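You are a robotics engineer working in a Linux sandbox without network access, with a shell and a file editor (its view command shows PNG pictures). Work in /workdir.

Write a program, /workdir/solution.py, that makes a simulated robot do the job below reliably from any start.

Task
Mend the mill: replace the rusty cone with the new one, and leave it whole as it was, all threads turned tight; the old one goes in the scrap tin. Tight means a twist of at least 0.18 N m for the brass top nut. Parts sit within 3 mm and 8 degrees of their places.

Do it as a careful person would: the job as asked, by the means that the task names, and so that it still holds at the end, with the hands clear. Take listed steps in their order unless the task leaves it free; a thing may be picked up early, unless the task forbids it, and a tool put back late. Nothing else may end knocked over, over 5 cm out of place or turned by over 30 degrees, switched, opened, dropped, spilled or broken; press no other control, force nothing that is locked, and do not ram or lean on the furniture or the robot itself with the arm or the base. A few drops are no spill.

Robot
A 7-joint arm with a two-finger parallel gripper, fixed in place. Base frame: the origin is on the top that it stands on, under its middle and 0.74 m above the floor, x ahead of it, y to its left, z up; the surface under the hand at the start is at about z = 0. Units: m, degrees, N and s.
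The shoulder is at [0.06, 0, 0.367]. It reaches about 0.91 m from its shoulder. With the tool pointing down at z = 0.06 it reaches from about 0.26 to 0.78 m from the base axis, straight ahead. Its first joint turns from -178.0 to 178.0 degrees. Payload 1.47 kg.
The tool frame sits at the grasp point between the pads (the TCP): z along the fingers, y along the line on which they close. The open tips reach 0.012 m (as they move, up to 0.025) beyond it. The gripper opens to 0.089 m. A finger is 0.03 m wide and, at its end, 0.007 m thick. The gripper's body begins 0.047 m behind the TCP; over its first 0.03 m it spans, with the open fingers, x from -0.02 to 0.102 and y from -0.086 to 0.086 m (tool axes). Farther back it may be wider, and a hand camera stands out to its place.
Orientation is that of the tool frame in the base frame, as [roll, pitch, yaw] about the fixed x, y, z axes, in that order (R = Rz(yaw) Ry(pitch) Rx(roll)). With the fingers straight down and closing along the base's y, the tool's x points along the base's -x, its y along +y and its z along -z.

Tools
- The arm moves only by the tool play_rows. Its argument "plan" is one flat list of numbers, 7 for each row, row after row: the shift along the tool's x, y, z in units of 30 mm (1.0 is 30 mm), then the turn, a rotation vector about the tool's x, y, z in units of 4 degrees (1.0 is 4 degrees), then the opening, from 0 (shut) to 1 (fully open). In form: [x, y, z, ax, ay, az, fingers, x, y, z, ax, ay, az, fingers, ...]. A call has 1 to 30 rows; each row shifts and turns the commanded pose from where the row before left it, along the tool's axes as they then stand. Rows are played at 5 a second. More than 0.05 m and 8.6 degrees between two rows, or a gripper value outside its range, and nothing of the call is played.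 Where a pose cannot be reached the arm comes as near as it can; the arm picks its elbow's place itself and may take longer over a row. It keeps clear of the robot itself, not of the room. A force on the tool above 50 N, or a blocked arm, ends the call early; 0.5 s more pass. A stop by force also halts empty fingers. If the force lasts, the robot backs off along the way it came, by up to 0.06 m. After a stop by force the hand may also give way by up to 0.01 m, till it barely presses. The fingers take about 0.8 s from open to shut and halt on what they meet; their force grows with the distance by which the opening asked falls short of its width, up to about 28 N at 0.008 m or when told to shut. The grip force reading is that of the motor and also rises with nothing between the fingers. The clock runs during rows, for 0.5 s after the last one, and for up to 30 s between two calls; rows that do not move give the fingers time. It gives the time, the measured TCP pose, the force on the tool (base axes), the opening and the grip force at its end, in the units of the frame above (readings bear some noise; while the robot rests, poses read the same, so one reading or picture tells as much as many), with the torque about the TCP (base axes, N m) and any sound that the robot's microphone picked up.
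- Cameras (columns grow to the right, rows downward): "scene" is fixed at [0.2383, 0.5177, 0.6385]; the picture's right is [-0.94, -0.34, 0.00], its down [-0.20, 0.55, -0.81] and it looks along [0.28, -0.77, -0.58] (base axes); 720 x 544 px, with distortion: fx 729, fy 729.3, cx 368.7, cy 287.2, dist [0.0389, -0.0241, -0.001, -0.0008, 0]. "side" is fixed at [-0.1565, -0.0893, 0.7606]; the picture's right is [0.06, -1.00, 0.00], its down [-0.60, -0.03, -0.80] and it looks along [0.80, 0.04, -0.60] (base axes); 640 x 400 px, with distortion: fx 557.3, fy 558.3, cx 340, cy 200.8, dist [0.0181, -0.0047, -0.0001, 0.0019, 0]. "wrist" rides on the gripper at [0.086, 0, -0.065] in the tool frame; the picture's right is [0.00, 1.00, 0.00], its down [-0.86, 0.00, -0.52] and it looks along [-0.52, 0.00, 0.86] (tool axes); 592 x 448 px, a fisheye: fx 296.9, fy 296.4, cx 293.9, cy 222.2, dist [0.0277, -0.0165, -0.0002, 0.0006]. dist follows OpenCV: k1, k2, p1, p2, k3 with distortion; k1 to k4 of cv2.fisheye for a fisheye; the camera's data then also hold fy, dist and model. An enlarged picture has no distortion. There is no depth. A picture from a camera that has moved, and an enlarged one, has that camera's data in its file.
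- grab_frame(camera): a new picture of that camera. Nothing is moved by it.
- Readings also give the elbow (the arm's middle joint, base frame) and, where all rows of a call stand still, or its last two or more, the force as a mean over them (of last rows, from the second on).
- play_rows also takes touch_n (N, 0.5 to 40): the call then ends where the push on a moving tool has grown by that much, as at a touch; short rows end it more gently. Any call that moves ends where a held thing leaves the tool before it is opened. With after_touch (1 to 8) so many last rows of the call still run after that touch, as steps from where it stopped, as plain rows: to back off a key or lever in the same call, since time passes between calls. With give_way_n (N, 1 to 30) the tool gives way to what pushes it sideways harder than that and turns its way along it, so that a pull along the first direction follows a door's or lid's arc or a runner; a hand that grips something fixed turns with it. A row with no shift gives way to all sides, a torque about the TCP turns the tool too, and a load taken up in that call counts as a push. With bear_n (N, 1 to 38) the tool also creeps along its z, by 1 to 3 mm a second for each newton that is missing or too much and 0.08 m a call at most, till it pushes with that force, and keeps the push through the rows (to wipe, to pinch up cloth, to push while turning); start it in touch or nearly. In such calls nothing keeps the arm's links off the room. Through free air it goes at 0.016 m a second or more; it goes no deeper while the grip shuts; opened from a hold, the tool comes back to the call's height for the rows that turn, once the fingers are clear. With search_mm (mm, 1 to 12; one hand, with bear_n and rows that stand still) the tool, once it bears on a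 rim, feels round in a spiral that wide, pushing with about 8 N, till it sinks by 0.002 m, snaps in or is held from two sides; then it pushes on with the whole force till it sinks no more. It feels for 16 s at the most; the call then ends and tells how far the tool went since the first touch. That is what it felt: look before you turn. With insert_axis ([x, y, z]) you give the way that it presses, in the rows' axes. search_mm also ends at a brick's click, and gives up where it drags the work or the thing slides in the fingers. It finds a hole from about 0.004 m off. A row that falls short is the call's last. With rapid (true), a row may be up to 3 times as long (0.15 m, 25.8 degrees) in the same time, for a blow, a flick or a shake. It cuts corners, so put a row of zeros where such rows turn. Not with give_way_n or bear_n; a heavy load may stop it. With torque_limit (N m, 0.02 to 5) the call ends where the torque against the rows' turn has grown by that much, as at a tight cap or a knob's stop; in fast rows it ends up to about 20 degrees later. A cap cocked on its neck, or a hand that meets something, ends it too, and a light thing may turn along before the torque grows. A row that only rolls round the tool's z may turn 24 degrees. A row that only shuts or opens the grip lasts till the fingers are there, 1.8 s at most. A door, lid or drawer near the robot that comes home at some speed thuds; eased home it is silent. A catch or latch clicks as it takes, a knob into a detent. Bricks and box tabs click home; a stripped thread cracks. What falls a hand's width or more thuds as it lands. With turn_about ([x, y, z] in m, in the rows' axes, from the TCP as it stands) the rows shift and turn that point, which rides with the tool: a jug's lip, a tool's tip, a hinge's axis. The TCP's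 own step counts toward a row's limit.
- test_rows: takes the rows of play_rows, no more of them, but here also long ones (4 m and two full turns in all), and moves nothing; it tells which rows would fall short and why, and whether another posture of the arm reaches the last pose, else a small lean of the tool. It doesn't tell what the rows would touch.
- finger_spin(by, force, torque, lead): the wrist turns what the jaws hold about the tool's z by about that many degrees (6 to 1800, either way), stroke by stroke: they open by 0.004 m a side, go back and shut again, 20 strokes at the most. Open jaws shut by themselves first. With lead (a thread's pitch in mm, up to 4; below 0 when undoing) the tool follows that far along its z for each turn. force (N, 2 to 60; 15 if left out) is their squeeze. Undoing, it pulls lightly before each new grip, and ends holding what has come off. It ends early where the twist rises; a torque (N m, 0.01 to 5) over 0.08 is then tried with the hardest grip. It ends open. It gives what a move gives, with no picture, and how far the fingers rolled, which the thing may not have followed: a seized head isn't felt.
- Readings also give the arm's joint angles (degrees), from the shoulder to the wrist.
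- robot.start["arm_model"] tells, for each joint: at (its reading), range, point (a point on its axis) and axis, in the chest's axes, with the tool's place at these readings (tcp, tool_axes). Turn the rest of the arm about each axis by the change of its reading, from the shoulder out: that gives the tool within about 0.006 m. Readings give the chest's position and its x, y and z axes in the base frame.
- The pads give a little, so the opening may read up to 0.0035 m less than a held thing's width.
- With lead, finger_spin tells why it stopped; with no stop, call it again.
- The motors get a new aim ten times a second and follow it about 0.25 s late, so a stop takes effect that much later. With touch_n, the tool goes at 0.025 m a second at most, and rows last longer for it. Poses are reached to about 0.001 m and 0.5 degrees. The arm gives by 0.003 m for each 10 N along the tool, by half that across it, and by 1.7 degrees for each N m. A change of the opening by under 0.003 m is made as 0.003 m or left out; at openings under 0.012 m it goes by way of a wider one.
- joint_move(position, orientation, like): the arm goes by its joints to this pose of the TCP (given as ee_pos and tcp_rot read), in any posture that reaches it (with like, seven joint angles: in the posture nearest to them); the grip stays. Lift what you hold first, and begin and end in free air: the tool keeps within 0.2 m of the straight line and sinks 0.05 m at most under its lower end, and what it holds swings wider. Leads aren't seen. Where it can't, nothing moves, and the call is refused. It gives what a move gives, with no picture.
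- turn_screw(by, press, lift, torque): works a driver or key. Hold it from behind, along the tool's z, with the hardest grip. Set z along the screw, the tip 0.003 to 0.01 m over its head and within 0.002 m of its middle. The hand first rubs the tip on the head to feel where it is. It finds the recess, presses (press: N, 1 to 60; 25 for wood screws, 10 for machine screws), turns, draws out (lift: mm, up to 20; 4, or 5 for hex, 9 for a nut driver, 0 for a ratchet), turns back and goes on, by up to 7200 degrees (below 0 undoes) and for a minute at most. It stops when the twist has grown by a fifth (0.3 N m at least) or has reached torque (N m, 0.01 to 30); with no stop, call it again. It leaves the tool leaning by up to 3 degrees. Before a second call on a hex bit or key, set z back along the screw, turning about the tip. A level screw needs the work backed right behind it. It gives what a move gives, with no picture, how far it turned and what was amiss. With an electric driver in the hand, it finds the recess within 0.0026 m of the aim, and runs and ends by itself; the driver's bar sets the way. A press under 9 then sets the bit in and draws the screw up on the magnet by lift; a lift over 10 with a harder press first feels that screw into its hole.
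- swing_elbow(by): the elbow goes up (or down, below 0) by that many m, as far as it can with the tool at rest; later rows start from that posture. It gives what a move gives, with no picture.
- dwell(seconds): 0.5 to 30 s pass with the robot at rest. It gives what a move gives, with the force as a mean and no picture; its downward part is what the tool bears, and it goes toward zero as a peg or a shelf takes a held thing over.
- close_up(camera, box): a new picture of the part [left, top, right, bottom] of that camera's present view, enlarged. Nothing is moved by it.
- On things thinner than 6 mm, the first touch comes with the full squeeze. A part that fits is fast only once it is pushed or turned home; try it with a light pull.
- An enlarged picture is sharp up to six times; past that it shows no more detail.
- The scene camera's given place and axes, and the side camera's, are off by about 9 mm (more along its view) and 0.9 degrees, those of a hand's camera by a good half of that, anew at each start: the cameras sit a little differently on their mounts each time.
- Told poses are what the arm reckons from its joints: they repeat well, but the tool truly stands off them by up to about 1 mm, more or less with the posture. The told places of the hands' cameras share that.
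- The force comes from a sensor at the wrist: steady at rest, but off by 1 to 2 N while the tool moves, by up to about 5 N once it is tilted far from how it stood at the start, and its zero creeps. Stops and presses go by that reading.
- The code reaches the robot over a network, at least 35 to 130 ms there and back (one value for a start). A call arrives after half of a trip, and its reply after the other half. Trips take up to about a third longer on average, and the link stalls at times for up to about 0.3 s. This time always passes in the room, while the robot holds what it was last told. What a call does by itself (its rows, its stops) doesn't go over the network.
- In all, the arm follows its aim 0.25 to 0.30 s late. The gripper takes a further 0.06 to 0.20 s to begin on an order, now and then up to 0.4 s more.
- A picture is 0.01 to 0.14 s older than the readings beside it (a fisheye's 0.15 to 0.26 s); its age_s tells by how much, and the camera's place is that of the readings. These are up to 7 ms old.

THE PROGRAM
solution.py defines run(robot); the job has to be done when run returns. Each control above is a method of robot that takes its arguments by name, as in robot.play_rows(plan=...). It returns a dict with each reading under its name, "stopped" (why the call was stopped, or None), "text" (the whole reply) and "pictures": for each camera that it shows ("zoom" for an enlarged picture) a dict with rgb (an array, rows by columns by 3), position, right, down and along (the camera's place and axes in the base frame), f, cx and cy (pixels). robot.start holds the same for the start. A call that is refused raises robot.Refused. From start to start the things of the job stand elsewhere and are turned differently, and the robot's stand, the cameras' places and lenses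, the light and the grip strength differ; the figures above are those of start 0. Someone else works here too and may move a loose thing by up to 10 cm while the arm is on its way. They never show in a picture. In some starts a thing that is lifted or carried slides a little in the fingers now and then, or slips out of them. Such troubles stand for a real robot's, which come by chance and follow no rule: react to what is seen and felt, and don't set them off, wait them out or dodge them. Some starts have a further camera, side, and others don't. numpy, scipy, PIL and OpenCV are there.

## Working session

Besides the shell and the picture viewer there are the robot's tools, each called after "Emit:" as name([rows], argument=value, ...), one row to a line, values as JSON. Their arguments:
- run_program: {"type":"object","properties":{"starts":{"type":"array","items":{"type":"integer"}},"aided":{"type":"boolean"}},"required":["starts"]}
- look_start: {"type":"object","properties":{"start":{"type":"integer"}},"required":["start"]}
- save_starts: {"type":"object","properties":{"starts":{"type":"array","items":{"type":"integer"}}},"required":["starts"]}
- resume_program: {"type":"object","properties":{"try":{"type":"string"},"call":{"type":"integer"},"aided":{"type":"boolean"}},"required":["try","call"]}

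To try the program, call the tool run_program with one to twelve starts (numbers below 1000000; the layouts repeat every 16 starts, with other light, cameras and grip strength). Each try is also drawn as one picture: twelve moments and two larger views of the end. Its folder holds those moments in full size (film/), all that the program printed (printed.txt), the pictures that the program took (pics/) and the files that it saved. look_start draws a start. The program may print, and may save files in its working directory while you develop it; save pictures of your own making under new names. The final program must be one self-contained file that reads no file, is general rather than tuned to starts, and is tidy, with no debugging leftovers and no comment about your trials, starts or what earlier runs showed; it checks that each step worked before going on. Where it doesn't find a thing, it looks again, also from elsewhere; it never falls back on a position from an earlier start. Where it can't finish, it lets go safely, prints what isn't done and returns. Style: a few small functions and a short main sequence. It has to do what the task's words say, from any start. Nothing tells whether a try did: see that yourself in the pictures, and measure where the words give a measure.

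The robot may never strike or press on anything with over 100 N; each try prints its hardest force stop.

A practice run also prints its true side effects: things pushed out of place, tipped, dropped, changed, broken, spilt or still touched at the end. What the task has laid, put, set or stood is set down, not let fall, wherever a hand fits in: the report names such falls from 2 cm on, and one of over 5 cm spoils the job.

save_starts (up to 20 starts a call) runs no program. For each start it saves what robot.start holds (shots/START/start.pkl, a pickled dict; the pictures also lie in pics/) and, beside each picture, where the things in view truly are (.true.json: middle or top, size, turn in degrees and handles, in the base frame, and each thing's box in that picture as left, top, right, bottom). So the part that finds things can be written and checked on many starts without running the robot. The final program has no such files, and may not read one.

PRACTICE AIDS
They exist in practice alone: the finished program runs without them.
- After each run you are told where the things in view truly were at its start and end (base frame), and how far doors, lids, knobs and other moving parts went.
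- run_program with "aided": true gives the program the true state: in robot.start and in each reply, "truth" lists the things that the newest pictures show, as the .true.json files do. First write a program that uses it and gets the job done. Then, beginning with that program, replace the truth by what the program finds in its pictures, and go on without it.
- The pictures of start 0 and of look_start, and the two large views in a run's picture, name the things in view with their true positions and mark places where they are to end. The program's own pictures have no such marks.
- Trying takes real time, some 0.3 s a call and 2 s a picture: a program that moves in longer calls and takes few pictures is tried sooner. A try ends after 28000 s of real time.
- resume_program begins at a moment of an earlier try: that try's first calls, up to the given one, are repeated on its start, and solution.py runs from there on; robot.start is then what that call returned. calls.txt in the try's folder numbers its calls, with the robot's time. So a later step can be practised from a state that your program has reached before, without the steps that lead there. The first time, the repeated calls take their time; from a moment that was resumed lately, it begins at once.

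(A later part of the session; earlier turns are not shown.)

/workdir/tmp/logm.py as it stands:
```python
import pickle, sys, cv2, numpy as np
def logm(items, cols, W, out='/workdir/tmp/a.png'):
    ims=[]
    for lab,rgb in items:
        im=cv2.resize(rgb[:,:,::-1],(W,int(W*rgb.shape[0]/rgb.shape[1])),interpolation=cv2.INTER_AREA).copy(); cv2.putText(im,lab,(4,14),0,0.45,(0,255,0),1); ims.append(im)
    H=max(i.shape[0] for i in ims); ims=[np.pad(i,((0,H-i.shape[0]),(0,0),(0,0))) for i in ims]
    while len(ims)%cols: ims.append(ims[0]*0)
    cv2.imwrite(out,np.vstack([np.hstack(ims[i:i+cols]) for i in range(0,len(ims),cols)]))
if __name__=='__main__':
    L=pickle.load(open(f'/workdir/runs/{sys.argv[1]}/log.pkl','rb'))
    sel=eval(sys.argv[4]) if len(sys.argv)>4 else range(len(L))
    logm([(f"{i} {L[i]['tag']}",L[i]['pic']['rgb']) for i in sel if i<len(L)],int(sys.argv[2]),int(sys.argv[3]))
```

View /workdir/tmp/a.png

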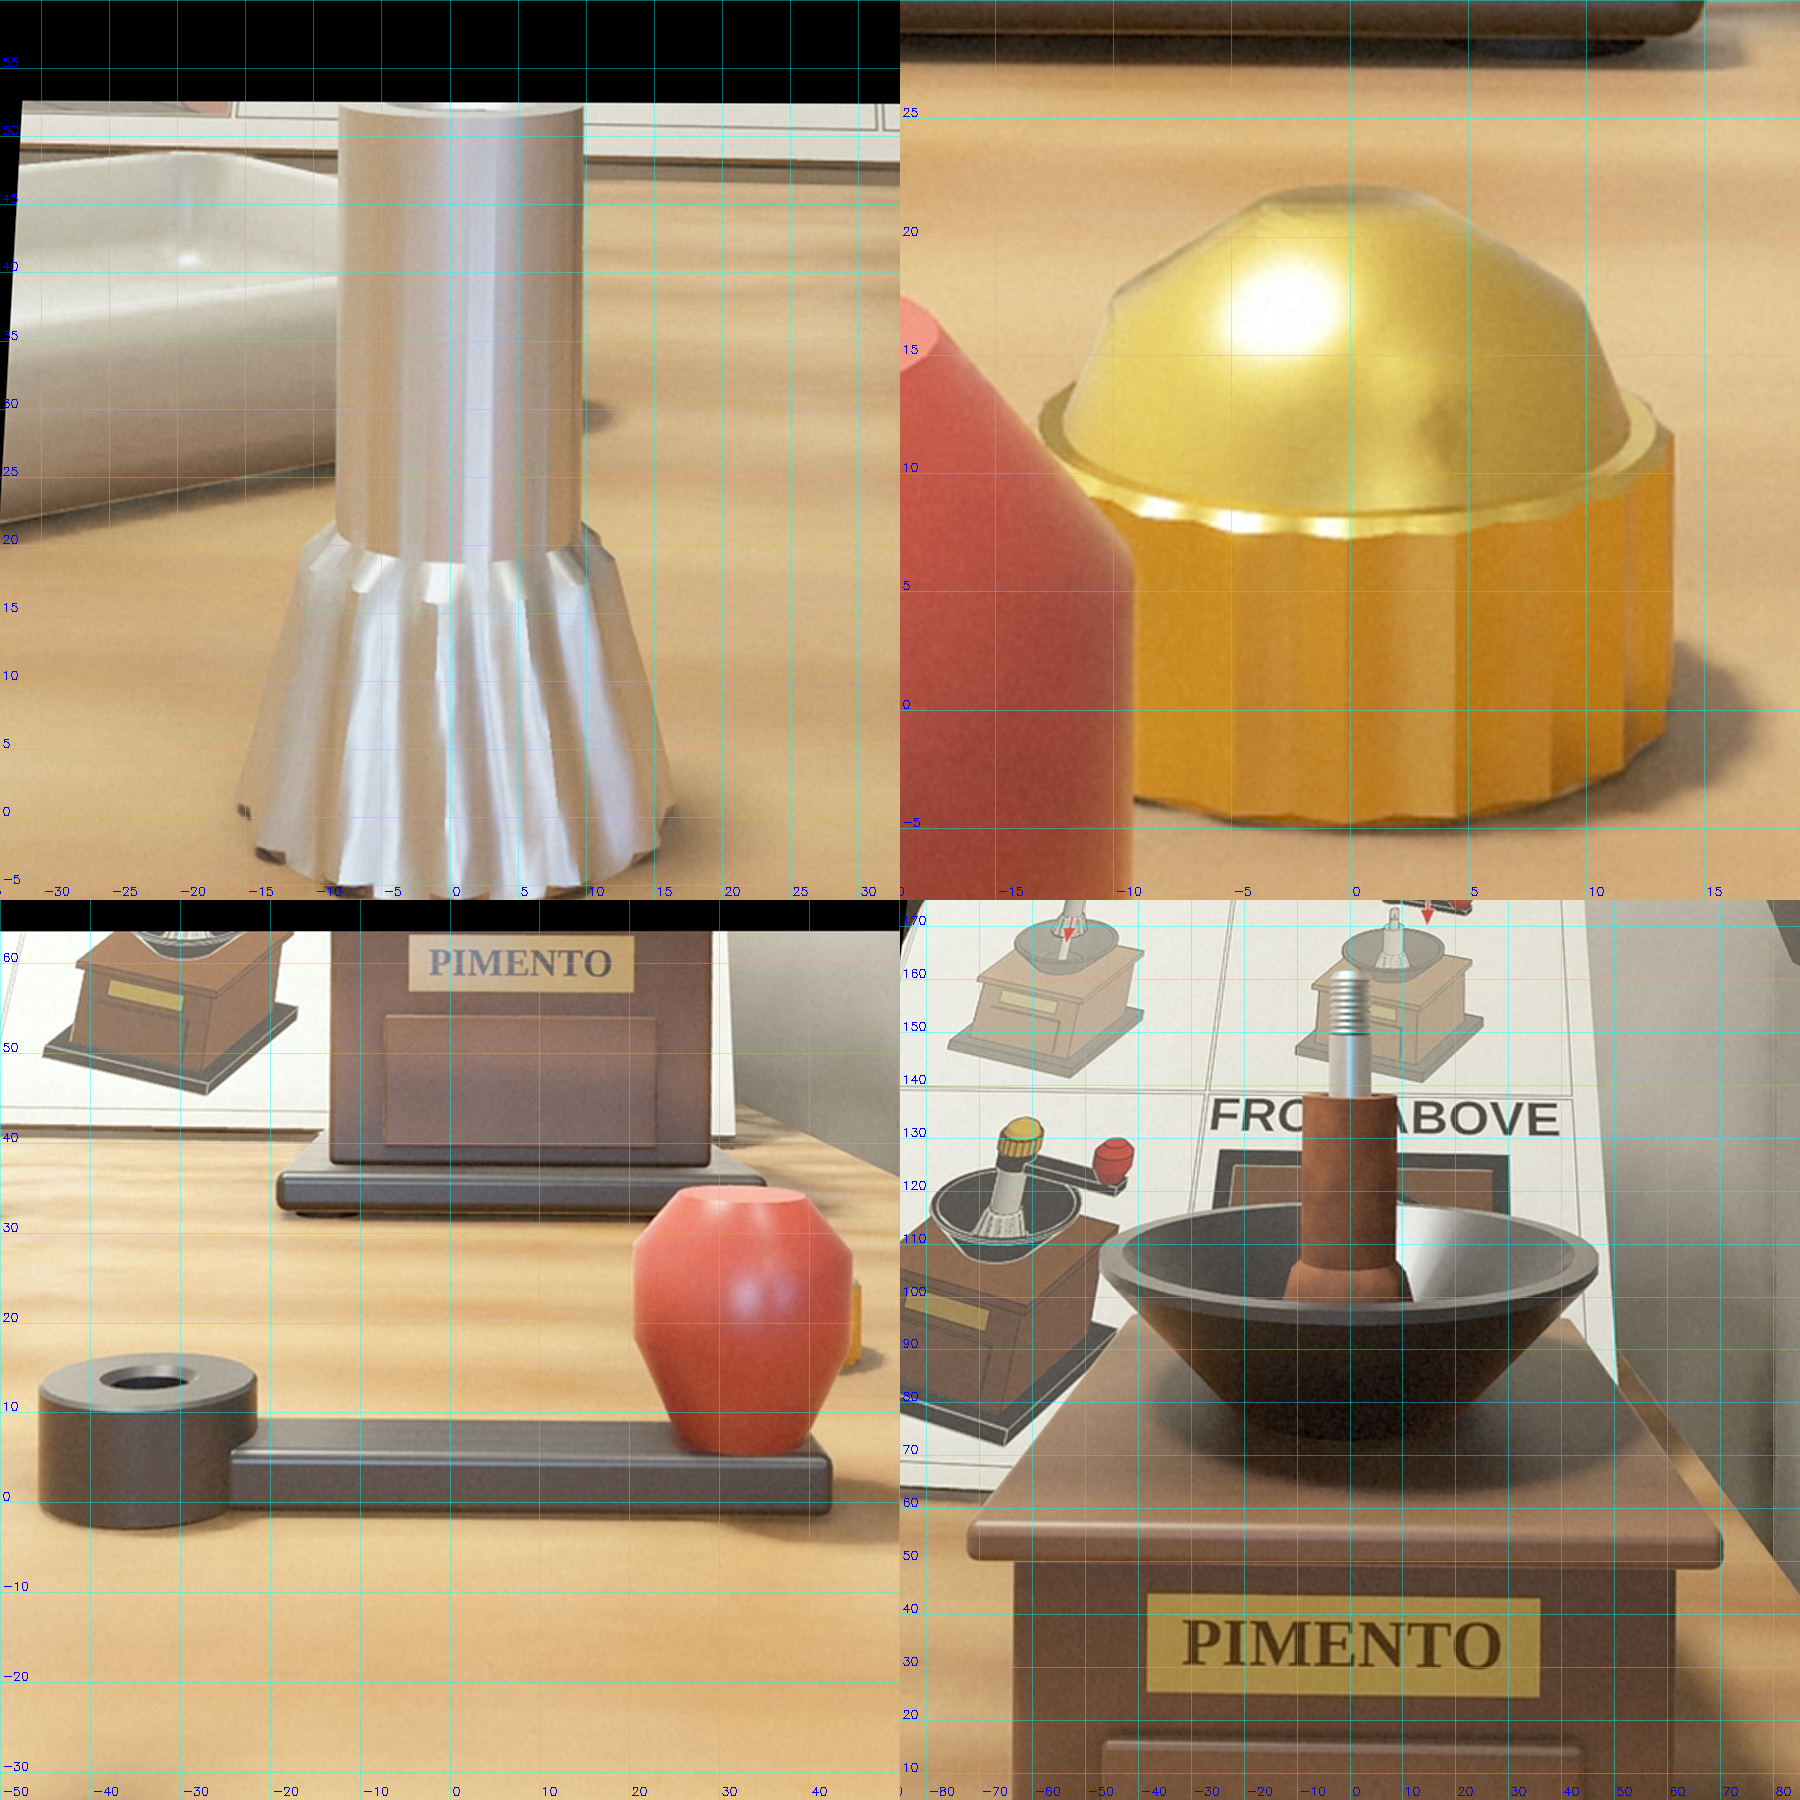

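```bash
cd /workdir && ls -la . src tmp runs && cat base.py aided_main.py
```

```text
.:
total 56
drwxr-xr-x  8 agent agent 4096 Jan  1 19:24 .
drwxr-xr-x 22 root  root  4096 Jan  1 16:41 ..
-rw-r--r--  1 agent agent 5783 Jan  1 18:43 aided_main.py
-rw-r--r--  1 agent agent 3613 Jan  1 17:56 base.py
drwxr-xr-x  2 agent agent 4096 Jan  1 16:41 pics
drwxr-xr-x 15 agent agent 4096 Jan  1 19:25 runs
drwxr-xr-x 18 agent agent 4096 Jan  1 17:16 shots
-rw-r--r--  1 agent agent 5868 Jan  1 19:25 solution.py
drwxr-xr-x  2 agent agent 4096 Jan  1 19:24 src
drwxr-xr-x  3 agent agent 4096 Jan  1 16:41 start0
drwxr-xr-x  2 agent agent 4096 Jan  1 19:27 tmp

runs:
total 60
drwxr-xr-x 15 agent agent 4096 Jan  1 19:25 .
drwxr-xr-x  8 agent agent 4096 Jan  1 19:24 ..
drwxr-xr-x  4 agent agent 4096 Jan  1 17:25 002_start0
drwxr-xr-x  4 agent agent 4096 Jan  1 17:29 003_start0
drwxr-xr-x  4 agent agent 4096 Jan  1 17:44 004_start0
drwxr-xr-x  3 agent agent 4096 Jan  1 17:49 005_start0
drwxr-xr-x  3 agent agent 4096 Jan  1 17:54 006_start0
drwxr-xr-x  4 agent agent 4096 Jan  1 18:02 007_start4
drwxr-xr-x  4 agent agent 4096 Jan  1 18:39 008_start4
drwxr-xr-x  4 agent agent 4096 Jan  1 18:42 009_start4
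drwxr-xr-x  4 agent agent 4096 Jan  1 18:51 010_start0
drwxr-xr-x  4 agent agent 4096 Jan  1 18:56 010_start1
drwxr-xr-x  4 agent agent 4096 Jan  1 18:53 010_start2
drwxr-xr-x  4 agent agent 4096 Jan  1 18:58 010_start3
drwxr-xr-x  4 agent agent 4096 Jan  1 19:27 011_start4

src:
total 28
drwxr-xr-x 2 agent agent 4096 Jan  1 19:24 .
drwxr-xr-x 8 agent agent 4096 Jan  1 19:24 ..
-rw-r--r-- 1 agent agent  786 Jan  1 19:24 a_head.py
-rw-r--r-- 1 agent agent 3150 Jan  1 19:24 b_shape.py
-rw-r--r-- 1 agent agent  648 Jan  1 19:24 c_models.py
-rw-r--r-- 1 agent agent 6115 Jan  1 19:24 d_vision.py

tmp:
total 12252
drwxr-xr-x 2 agent agent    4096 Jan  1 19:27 .
drwxr-xr-x 8 agent agent    4096 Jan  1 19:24 ..
-rw-r--r-- 1 agent agent 3785445 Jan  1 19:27 a.png
-rw-r--r-- 1 agent agent     911 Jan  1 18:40 cam.py
-rw-r--r-- 1 agent agent     756 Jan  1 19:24 dev.py
-rw-r--r-- 1 agent agent     803 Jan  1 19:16 logm.py
-rw-r--r-- 1 agent agent     589 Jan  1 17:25 mont.py
-rw-r--r-- 1 agent agent     176 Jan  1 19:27 mount4.npy
-rw-r--r-- 1 agent agent 2141241 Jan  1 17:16 scene0.png
-rw-r--r-- 1 agent agent 2117568 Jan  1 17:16 scene1.png
-rw-r--r-- 1 agent agent     531 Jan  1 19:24 t1.py
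-rw-r--r-- 1 agent agent    1932 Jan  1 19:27 t2.py
-rw-r--r-- 1 agent agent     717 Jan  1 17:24 tab.py
-rw-r--r-- 1 agent agent 2275601 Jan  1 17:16 wrist0.png
-rw-r--r-- 1 agent agent 2177242 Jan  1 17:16 wrist1.png
import numpy as np, cv2, pickle
from scipy.spatial.transform import Rotation as Rot

def down(yaw, lean=0.0):
    """Tool axes, fingers down; yaw is the way the camera looks (deg)."""
    return Rot.from_euler('z', yaw, degrees=True).as_matrix() @ Rot.from_euler('y', -lean, degrees=True).as_matrix() @ np.diag([-1., 1, -1])

class Arm:
    def __init__(s, robot):
        s.robot = robot; s.last = robot.start; s.grip = min(1.0, s.last['grip_width']/0.089); s.n=0
        if s.last['grasp_force']>5: s.grip=0.
        s.cp, s.cR = s.p, s.R
    @property
    def p(s): return np.array(s.last['ee_pos'])
    @property
    def R(s): return Rot.from_euler('xyz', s.last['tcp_rot'], degrees=True).as_matrix()
    @property
    def yaw(s): return np.degrees(np.arctan2(-s.R[1,0], -s.R[0,0]))
    def call(s, name, **kw):
        r = getattr(s.robot, name)(**kw)
        s.n+=1
        if 'ee_pos' in r:
            s.last = r
            if r['stopped'] or name!='play_rows' or 'bear_n' in kw or 'give_way_n' in kw: s.cp, s.cR = s.p, s.R
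            print(s.n, name[:6], *[f'{k}={v}' for k,v in kw.items() if k!='plan'], r['ee_pos'], 'y%.1f'%s.yaw, 'e', np.round((s.p-s.cp)*1000,1), np.round(Rot.from_matrix(s.R@s.cR.T).as_rotvec(degrees=True),1), 'F', r['contact_force'], 'Tz', r['wrist_torque'][2], 'w', r['grip_width'], r['grasp_force'], 'j7', r['joint angles'][6], r['stopped'] or '')
        return r
    def go(s, p=None, R=None, grip=None, step=0.04, turn=8.0, settle=0, **kw):
        if grip is not None: s.grip = grip/0.089
        p = s.cp if p is None else np.array(p,float); R = s.cR if R is None else R
        p0, R0 = s.cp, s.cR
        rv = Rot.from_matrix(R0.T @ R).as_rotvec()
        n = max(1, int(np.ceil(max(np.linalg.norm(p-p0)/step, np.degrees(np.linalg.norm(rv))/turn))))
        rows=[[*((R0 @ Rot.from_rotvec(rv*i/n).as_matrix()).T @ (p-p0)/n/0.03), *(np.degrees(rv)/n/4), s.grip] for i in range(n)]+[[0]*6+[s.grip]]*settle
        s.cp, s.cR = p, R
        for i in range(0, len(rows), 30):
            r = s.call('play_rows', plan=[float(v) for row in rows[i:i+30] for v in row], **kw)
            if r['stopped']: break
        return r
    def spin_to(s, p, yaw):
        j = s.last['joint angles'][6]
        az0 = np.degrees(np.arctan2(s.p[1], s.p[0])); az1=np.degrees(np.arctan2(p[1],p[0]))
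        d = (yaw - s.yaw + 180)%360-180
        jn = j + (az1-az0) - d
        if jn>172: d+=360
        if jn<-172: d-=360
        p0=s.cp.copy(); y0=s.yaw
        k=int(abs(d)//150)+1
        for i in range(1,k+1): r=s.go(p0+(np.array(p)-p0)*i/k, down(y0+d*i/k))
        return r
    def zoom(s, pt, size):
        pc = s.R.T@(np.array(pt)-s.p)-[0.086,0,-0.065]
        x,y,z = pc[1], pc@[-0.856,0,-0.516], pc@[-0.516,0,0.856]
        rr=np.hypot(x,y); th=np.arctan2(rr,z); u=296+297*th*x/rr; v=224+297*th*y/rr
        h=max(49,size/2/np.linalg.norm(pc)*297)
        return s.call('close_up', camera='wrist', box=[int(max(0,u-h)),int(max(0,v-h)),int(min(592,u+h)),int(min(448,v+h))])

def truth(r, name):
    for t in r['truth']:
        if t['name']==name and 'centre' in t: return t
def show(r, *names):
    for t in r.get('truth',[]):
        if t['name'] in (names or ALL) and 'centre' in t: print('   #', t['name'], t['centre'], t['yaw'], t['tilt'], t['foot_top_z'])
ALL=('pimento mill','brass top nut','mill crank','rusty cone','new cone')
STD=('ee_pos','tcp_rot','contact_force','wrist_torque','grip_width','grasp_force','elbow','chest position','chest axes','joint angles')
def extra(r):
    print('   >', ' | '.join(l for l in r['text'].split('\n') if l.split(':')[0] not in STD))

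import json
LOG=[]
def snap(a, tag, pt=None, size=None):
    r = a.call('grab_frame', camera='wrist') if pt is None else a.zoom(pt,size)
    pic = list(r['pictures'].values())[0]
    LOG.append(dict(tag=tag, pic=pic, p=a.p, R=a.R, w=a.last['grip_width'], truth=r['truth']))
    pickle.dump(LOG, open('log.pkl','wb'))
    return r
KNOWN={}
def upd(r):
    for t in r.get('truth',[]):
        if 'centre' in t: KNOWN[t['name']]=t
    return r
def pos(n): return np.array(KNOWN[n]['centre'])
def hub():
    t=KNOWN['mill crank']; y=np.radians(t['yaw']); return np.array(t['centre'][:2])-0.033*np.array([np.cos(y),np.sin(y)])
class Drop(Exception): pass
def carry(a, name, p, **kw):
    r=upd(a.go(p, **kw))
    print('   REL', name, np.round(a.R.T@(pos(name)-a.p)*1000), KNOWN[name]['tilt'], 't', r['clock'])
    if r['stopped'] and 'left' in r['stopped']:
        extra(r); upd(a.call('dwell',seconds=2)); print('DROP', name, KNOWN[name], a.p); snap(a,'drop'); raise Drop
    return r
def job(a):
    robot=a.robot; upd(robot.start)
    N='brass top nut'; C='mill crank'; O='rusty cone'; W='new cone'; T='scrap tin'
    azs=[-90,-60,-30,0]
    if np.degrees(np.arctan2(a.p[1],a.p[0]))>-45: azs=azs[::-1]
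    for i,az in enumerate(azs):
        p=[0.5*np.cos(np.radians(az)),0.5*np.sin(np.radians(az)),0.36]
        if i==0:
            a.call('joint_move',position=[float(v) for v in p],orientation=[180,0,180+az+25],like=[az,-10,0,120,0,70,155]); a.go(grip=0.089)
        else: a.go(p,down(az+25),settle=1)
        upd(snap(a,'survey'))
    m=pos(O)[:2]; cy=KNOWN[C]['yaw']+180; az=np.degrees(np.arctan2(m[1],m[0]))
    rot=Rot.from_euler('z',KNOWN['wooden pusher']['yaw']+90,degrees=True).as_matrix()[:2,:2]
    for n,z,size in [(W,0.19,0.07),(T,0.22,0.16)]:
        for k in range(2):
            c=pos(n); a.spin_to([*c[:2],0.25],np.degrees(np.arctan2(c[1],c[0]))+25); a.go([*c[:2],z],settle=1)
            upd(snap(a,'hover '+n)); upd(snap(a,'zoom '+n,[*c[:2],2*c[2]],size)); a.go([*c[:2],0.25])
            if np.linalg.norm(pos(n)-c)<0.003: break
            print('MOVED',n,c,pos(n))
    for d in (30,120,210):
        a.spin_to([*m,0.25],az+d); a.go(settle=1,grip=0.089)
        if d==30: upd(snap(a,'hover mill'))
        upd(snap(a,'zoom mill',[*m,0.125],0.125))
    if np.linalg.norm(pos(O)[:2]-m)>0.002: print('MOVED mill',m,pos(O))
    m=pos(O)[:2]; cy=KNOWN[C]['yaw']+180
    cands=[rot@[x,y] for x in np.arange(0,0.4,0.02) for y in np.arange(-0.61,-0.39,0.02)]
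    obs=[(m,0.17),(pos(T)[:2],0.13),(pos(W)[:2],0.11),(pos('wooden pusher')[:2],0.12),(pos('grater crank')[:2],0.12)]
    def spot():
        p=max(cands,key=lambda c:min(0,min(np.linalg.norm(c-o)-r for o,r in obs))*10-np.linalg.norm(c-m)); obs.append((p,0.12)); return p
    Q=spot(); P=spot()
    a.spin_to([*m,0.23],cy); a.go(grip=0.045,settle=1); snap(a,'zoom mill low',[*m,0.13],0.11)
    a.go([*m,0.174],settle=2)
    for i in range(6):
        r=upd(a.call('finger_spin', by=-900, force=30, lead=-0.3)); extra(r); show(r,N,C)
        if r['grasp_force']>3: break
    a.grip=0
    carry(a,N,[*m,0.215],R=down(a.yaw)); snap(a,'held nut',a.p+[0,0,-0.02],0.06)
    carry(a,N,[*P,0.215]); carry(a,N,[*P,0.045]); carry(a,N,[*P,0.01],touch_n=3); upd(a.go(grip=0.045)); show(a.last,N)
    a.go([*P,0.22]); a.spin_to([*m,0.22],cy); upd(snap(a,'mill crank',[*m,0.13],0.11)); m=pos(O)[:2]
    a.go([*m,0.158],settle=2); a.go(grip=0)
    carry(a,C,[*m,0.20],step=0.01); snap(a,'held crank',a.p+[0,0,-0.02],0.06)
    carry(a,C,[*Q,0.21]); carry(a,C,[*Q,0.05]); carry(a,C,[*Q,0.01],touch_n=3); upd(a.go(grip=0.045)); show(a.last,C)
    a.go([*Q,0.22]); a.go([*m,0.22],settle=1); upd(snap(a,'mill old',[*m,0.13],0.11))
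    a.go([*m,0.137],grip=0.04,settle=2); a.go(grip=0)
    carry(a,O,[*m,0.16],step=0.01); carry(a,O,[*m,0.24]); snap(a,'held old',a.p+[0,0,-0.02],0.08)
    t=pos(T)[:2]; carry(a,O,[*t,0.24]); upd(snap(a,'tin held')); t=pos(T)[:2]
    carry(a,O,[*t,0.08]); carry(a,O,[*t,0.03],touch_n=3); upd(a.go(grip=0.04)); show(a.last,O); a.go([*t,0.22])
    def pick(n,z,top,w):
        get=(lambda: hub()) if n==C else (lambda: pos(n)[:2])
        for k in range(2):
            c=get(); a.go([*c,0.22],grip=w); a.go([*c,top+0.06],settle=1); upd(snap(a,'near '+n,[*c,top],0.06))
            if np.linalg.norm(get()-c)<0.003: break
            print('MOVED',n,c,get()); a.go([*c,0.22])
        a.go([*c,z],settle=2); a.go(grip=0); return c
    c=pick(W,0.051,0.052,0.04); carry(a,W,[*c,0.24]); carry(a,W,[*m,0.24],settle=1)
    upd(snap(a,'held new',a.p+[0,0,-0.02],0.08)); upd(snap(a,'mill held new',[*m,0.12],0.11))
    def insert(n,z,get):
        off=get()-a.p[:2]; m=pos('pimento mill')[:2]
        carry(a,n,[*(m-off),a.cp[2]],settle=1); r=carry(a,n,[*(m-off),z-0.02],touch_n=6)
        r=upd(a.go(settle=4,bear_n=8,search_mm=3)); extra(r); show(r,n)
    insert(W,0.137,lambda:pos(W)[:2]); upd(a.go(grip=0.04)); show(a.last,W); a.go([*m,0.22]); snap(a,'mill new',[*m,0.13],0.11)
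    c=pick(C,0.025,0.013,0.045); carry(a,C,[*c,0.21]); carry(a,C,[*m,0.21],settle=1)
    upd(snap(a,'held crank',a.p+[0,0,-0.02],0.06)); upd(snap(a,'mill held crank',[*m,0.12],0.11))
    insert(C,0.16,hub); upd(a.go(grip=0.045)); show(a.last,C); a.go([*m,0.22]); snap(a,'mill crank',[*m,0.13],0.11)
    c=pick(N,0.025,0.02,0.045); carry(a,N,[*c,0.21]); carry(a,N,[*m,0.21],settle=1)
    upd(snap(a,'held nut',a.p+[0,0,-0.02],0.06)); upd(snap(a,'mill held nut',[*m,0.12],0.11))
    insert(N,0.18,lambda:pos(N)[:2])
    for i in range(6):
        r = a.call('finger_spin', by=900, force=30, lead=1.25, torque=0.3); extra(r); show(r,N,C)
        if r['stopped']: break
    show(a.go(a.p+[0,0,0.06],grip=0.045)); snap(a,'mill end',[*m,0.13],0.11)
    print('END')
def run(robot):
    try: job(Arm(robot))
    except Drop: pass
```

```bash
cd /workdir && for f in src/*.py tmp/dev.py; do echo "#### $f"; cat $f; done
```

```text
#### src/a_head.py
"""Mend the mill: take off nut, crank and rusty cone, fit the new cone, and put it together again."""
from collections import namedtuple

import cv2
import numpy as np
from scipy import ndimage
from scipy.spatial.transform import Rotation

MM = 0.001
X, Y, Z = np.eye(3)
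Pose = namedtuple("Pose", "p R")


def turn(axis, degrees):
    return Rotation.from_rotvec(np.radians(degrees) * np.asarray(axis)).as_matrix()


def unit(v):
    return v / (np.linalg.norm(v, axis=-1, keepdims=True) + 1e-12)


def heading(v):
    return np.degrees(np.arctan2(v[1], v[0]))


def wrap(degrees, period=360):
    return (degrees + period / 2) % period - period / 2


def tilt(pose):
    return np.degrees(np.arccos(np.clip(pose.R[2, 2], -1, 1)))


def at(p, z):
    return np.array([p[0], p[1], z])


#### src/b_shape.py
# ---------------------------------------------------------------- shapes of the things

class Shape:
    """Turned solids (x of the axis, [(r, z), ...]) and boxes (low, high), all in mm."""

    def __init__(self, turned=(), boxes=(), step=1.0):
        self.boxes = [np.array(box) * MM for box in boxes]
        self.sections, creases, skin = [], [], []
        for x, profile in turned:
            profile = np.array(profile, float)
            section = cv2.fillPoly(np.zeros((900, 300), np.uint8), [np.int32(profile * 5)], 1)
            self.sections.append((x * MM, cv2.erode(section, np.ones((3, 3), np.uint8))))
            sides = np.diff(profile, axis=0)
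            for (r, z), a, b in zip(profile[1:], unit(sides), unit(sides[1:])):
                if a @ b < 0.85:
                    out = self._fan(int(2 * np.pi * r / step))
                    creases.append(np.c_[x * X + r * out + z * Z, np.cross(Z, out)])
            out = self._fan(90)
            for start, side in zip(profile, sides):
                count, (dr, dz) = int(np.linalg.norm(side) / step) + 1, unit(side)
                for r, z in start + np.outer(np.arange(count) + 0.5, side / count):
                    skin.append(np.c_[x * X + r * out + z * Z, dz * out - dr * Z])
        for low, high in np.reshape(boxes, (-1, 2, 3)):
            for axis in range(3):
                for corner in np.ndindex(2, 2):
                    line = np.tile(np.where(np.insert(corner, axis, 0), high, low), (int((high - low)[axis] / step), 1))
                    line = line + np.outer(np.arange(len(line)) * step, np.eye(3)[axis])
                    creases.append(np.c_[line, np.tile(np.eye(3)[axis], (len(line), 1))])
        self.creases, self.skin = (np.vstack(a) * [MM, MM, MM, 1, 1, 1] for a in (creases, skin))
        self.points = np.vstack([self.creases, self.skin[::7]])[:, :3]

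    @staticmethod
    def _fan(count):
        angle = np.arange(count) * 2 * np.pi / count
        return np.c_[np.cos(angle), np.sin(angle), 0 * angle]

    def holds(self, p):
        """Which of the points (in the shape's own axes) lie inside it."""
        inside = np.zeros(p.shape[:-1], bool)
        for x, section in self.sections:
            r, z = np.hypot(p[..., 0] - x, p[..., 1]) * 5000, p[..., 2] * 5000
            inside |= (z > 0) & (section[np.clip(z, 0, 899).astype(int), np.minimum(r, 299).astype(int)] > 0)
        for low, high in self.boxes:
            inside |= np.all((p > low + 0.2 * MM) & (p < high - 0.2 * MM), -1)
        return inside

    def edges(self, pose, eye):
        """Points on the edges that show from the eye, and the normals across them."""
        eye = (eye - pose.p) @ pose.R
        rim = self.skin[abs(np.sum(unit(eye - self.skin[:, :3]) * self.skin[:, 3:], 1)) < 0.035]
        p = np.vstack([self.creases[:, :3], rim[:, :3]])
        ray = unit(eye - p)
        normal = np.vstack([unit(np.cross(ray[:len(self.creases)], self.creases[:, 3:])), rim[:, 3:]])
        seen = ~self.holds(p[:, None] + ray[:, None] * np.geomspace(MM, 0.08, 16)[:, None]).any(1)
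        return pose.p + p[seen] @ pose.R.T, normal[seen] @ pose.R.T


#### src/c_models.py
DOME = [(11.4 * np.cos(a), 12 + 9 * np.sin(a)) for a in np.linspace(0, np.pi / 2, 9)]
BARREL = [(10 - 4 * s * s, 21.5 + 12.5 * s) for s in np.linspace(-1, 1, 9)]
NUT = Shape([(0, [(0, 13), (4, 13), (4, 0), (13, 0), (13, 12), *DOME])])
CONE = Shape([(0, [(4.5, 26), (4.5, 0), (15.5, 0), (11, 22), (9, 22), (9, 52), (5.5, 52), (4.5, 51), (4.5, 26)])])
CRANK = Shape([(0, [(4.5, 6), (4.5, 0), (12, 0), (12, 13), (5.5, 13), (4.5, 12), (4.5, 6)]),
               (66, [(0, 9), *BARREL, (0, 34)])], [((10, -7, 3), (78, 7, 9))])
MILL = Shape([(0, [(0, 80), (22, 80), (43, 108), (39, 108), (18, 86), (0, 86)])], [((-56, -56, 72), (56, 56, 80))], step=2)


#### src/d_vision.py
# ---------------------------------------------------------------- finding shapes in pictures

class View:
    """A picture of the hand's camera; mount is how the camera truly sits against its told place."""

    def __init__(self, picture, mount):
        self.picture = picture
        self.rgb = picture["rgb"].astype(np.float32)
        self.tone = np.log(self.rgb + 30)
        told = np.array([picture[k] for k in ("right", "down", "along")]).T
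        self.eye = picture["position"] + told @ mount[:3]
        self.axes = told @ Rotation.from_rotvec(mount[3:]).as_matrix()

    def pixels(self, points):
        cam = self.picture
        x, y, z = np.moveaxis((points - self.eye) @ self.axes, -1, 0)
        if cam.get("model") == "fisheye":
            r = np.hypot(x, y) + 1e-9
            angle = np.arctan2(r, z)
            scale = angle * np.polyval([*cam["dist"][::-1], 1], np.minimum(angle, 1.4) ** 2) / r
        else:
            scale = 1 / np.maximum(z, 1e-3)
        return np.float32(np.stack([cam["f"] * x * scale + cam["cx"], cam.get("fy", cam["f"]) * y * scale + cam["cy"]], -1))

    def sample(self, image, points, pitch=0.0):
        """The image's values at a sheet of points that lie pitch apart; NaN outside the picture."""
        blur = 0.5 * pitch * self.picture["f"] / np.linalg.norm(points.mean((0, 1)) - self.eye)
        image = cv2.GaussianBlur(image, (0, 0), max(blur, 0.6))
        return cv2.remap(image, self.pixels(points), None, cv2.INTER_LINEAR, borderValue=(np.nan,) * 3)


def sheet(centre, half, pitch):
    """A level square of points round the centre, indexed by x and y."""
    line = np.arange(-round(half / pitch), round(half / pitch) + 1) * pitch
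    return centre + line[:, None, None] * X + line[None, :, None] * Y


def grain(view, grid, pitch):
    """How the edges run on a level sheet: doubled angles of the gradient, as complex numbers up to 1."""
    tone = view.sample(view.tone, grid, pitch)
    g = np.nan_to_num(cv2.Sobel(tone, -1, 0, 1) + 1j * cv2.Sobel(tone, -1, 1, 0)) / 8
    field = (g * g).mean(-1) / ((abs(g) ** 2).mean(-1) + 0.02 ** 2)
    return field.astype(np.complex64)


def search(shape, poses, views, half, pitch, keep=1):
    """Slide each pose over a level square round the first; gives the best (score, pose) at distinct places."""
    margin = int(np.linalg.norm(shape.points, axis=1).max() / pitch) + 2
    size = 2 * round(half / pitch) + 1
    centre, layers = poses[0].p, {}
    best, which = np.full((size, size), -1.0), np.zeros((size, size), int)
    for index, pose in enumerate(poses):
        total = np.zeros((size, size), np.float32)
        for v, view in enumerate(views):
            points, normals = shape.edges(Pose(at(centre, pose.p[2]), pose.R), view.eye)
            every = len(points) // 150 + 1
            points, normals = points[::every], normals[::every]
            levels = np.round(points[:, 2] / (2 * pitch))
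            ray = view.eye - points
            points = points + ray * ((levels * 2 * pitch - points[:, 2]) / ray[:, 2])[:, None]
            cells = np.clip(np.round((points - centre)[:, :2] / pitch), -margin, margin).astype(int) + margin
            turns = np.exp(-2j * np.arctan2(normals[:, 1], normals[:, 0])) / len(points) / len(views)
            for level, (i, j), way in zip(levels, cells, turns.astype(np.complex64)):
                if (v, level) not in layers:
                    layers[v, level] = grain(view, sheet(at(centre, level * 2 * pitch), (size // 2 + margin) * pitch, pitch), pitch)
                total += (layers[v, level][i:i + size, j:j + size] * way).real
        which[total > best] = index
        best = np.maximum(best, total)
    peaks = np.argwhere(best == ndimage.maximum_filter(best, int(0.012 / pitch) | 1))
    found = []
    for i, j in sorted(peaks, key=lambda cell: -best[tuple(cell)])[:keep]:
        pose = poses[which[i, j]]
        found.append((best[i, j], Pose(at(centre, pose.p[2]) + ((i - size // 2) * X + (j - size // 2) * Y) * pitch, pose.R)))
    return found


def offsets(shape, pose, view, reach):
    """For each edge point of the shape, how far along its normal the picture's edge lies, and how clear it is."""
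    points, normals = shape.edges(pose, view.eye)
    steps = np.linspace(-reach, reach, 17)
    tone = view.sample(view.tone, points[:, None] + normals[:, None] * steps[:, None], reach / 4)
    slope = np.sqrt(np.mean((tone[:, 2:] - tone[:, :-2]) ** 2, -1))
    shown = np.isfinite(slope).all(1)
    points, normals, slope = points[shown], normals[shown], slope[shown]
    peak = (slope[:, 1:-1] >= slope[:, :-2]) & (slope[:, 1:-1] >= slope[:, 2:])
    merit = peak * np.sqrt(slope[:, 1:-1]) * np.exp(-(steps[2:-2] / reach) ** 2 * 2)
    k, row = merit.argmax(1), np.arange(len(points))
    a, b, c = slope[row, k], slope[row, k + 1], slope[row, k + 2]
    offset = steps[k + 2] + np.clip((c - a) / (4 * b - 2 * a - 2 * c + 1e-9), -0.5, 0.5) * reach / 8
    return points, normals, offset, peak[row, k] * b ** 2 / (b ** 2 + 0.03 ** 2)


def solve(rows, values, weights, scale, spread):
    """Robust least squares, each unknown held near zero by its spread."""
    step = np.zeros(len(spread))
    for _ in range(5):
        w = weights / (1 + ((values - rows @ step) / scale) ** 2) ** 2 / scale ** 2
        step = np.linalg.solve(rows.T * w @ rows + np.diag(np.maximum(spread, 1e-7) ** -2.0), rows.T * w @ values)
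    return step


def moved(pose, step):
    return Pose(pose.p + step[:3], Rotation.from_rotvec(step[3:6]).as_matrix() @ pose.R)


def fit(shape, pose, views, spread, reach=1.5 * MM):
    """Move the pose till the shape's edges lie on the pictures'; gives the share that do, and the pose."""
    for width in reach * np.array([1, 1, 0.7, 0.5, 0.5]):
        points, normals, offset, clear = map(np.concatenate, zip(*(offsets(shape, pose, v, width) for v in views)))
        rows = np.c_[normals, np.cross(points - pose.p, normals)]
        pose = moved(pose, solve(rows, offset, clear, width / 2, np.array(spread)))
    return np.sum(clear * (abs(offset) < width / 3)) / max(len(offset), 60), pose


#### tmp/dev.py
import sys, pickle, glob, time, re
sys.path.insert(0,'/workdir/tmp')
from logm import logm
import os
exec(''.join(open(f).read() for f in sorted(glob.glob('/workdir/src/[a-z]_*.py'))))
np.set_printoptions(precision=2, suppress=True, linewidth=160)
def L(run): return pickle.load(open(f'/workdir/runs/{run}/log.pkl','rb'))
def tr(e,n):
    for t in e['truth']:
        if t['name']==n and 'centre' in t: return t
def overlay(view, items, k=2):
    im=cv2.resize(view.picture['rgb'],None,fx=k,fy=k,interpolation=cv2.INTER_CUBIC)
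    for sh,pose in items:
        p,_=sh.edges(pose,view.eye)
        for u,v in (view.pixels(p)+0.5)*k-0.5:
            if abs(u)<1e4 and abs(v)<1e4: cv2.circle(im,(int(u*8),int(v*8)),8,(0,255,0),-1,cv2.LINE_AA,3)
    return im
```

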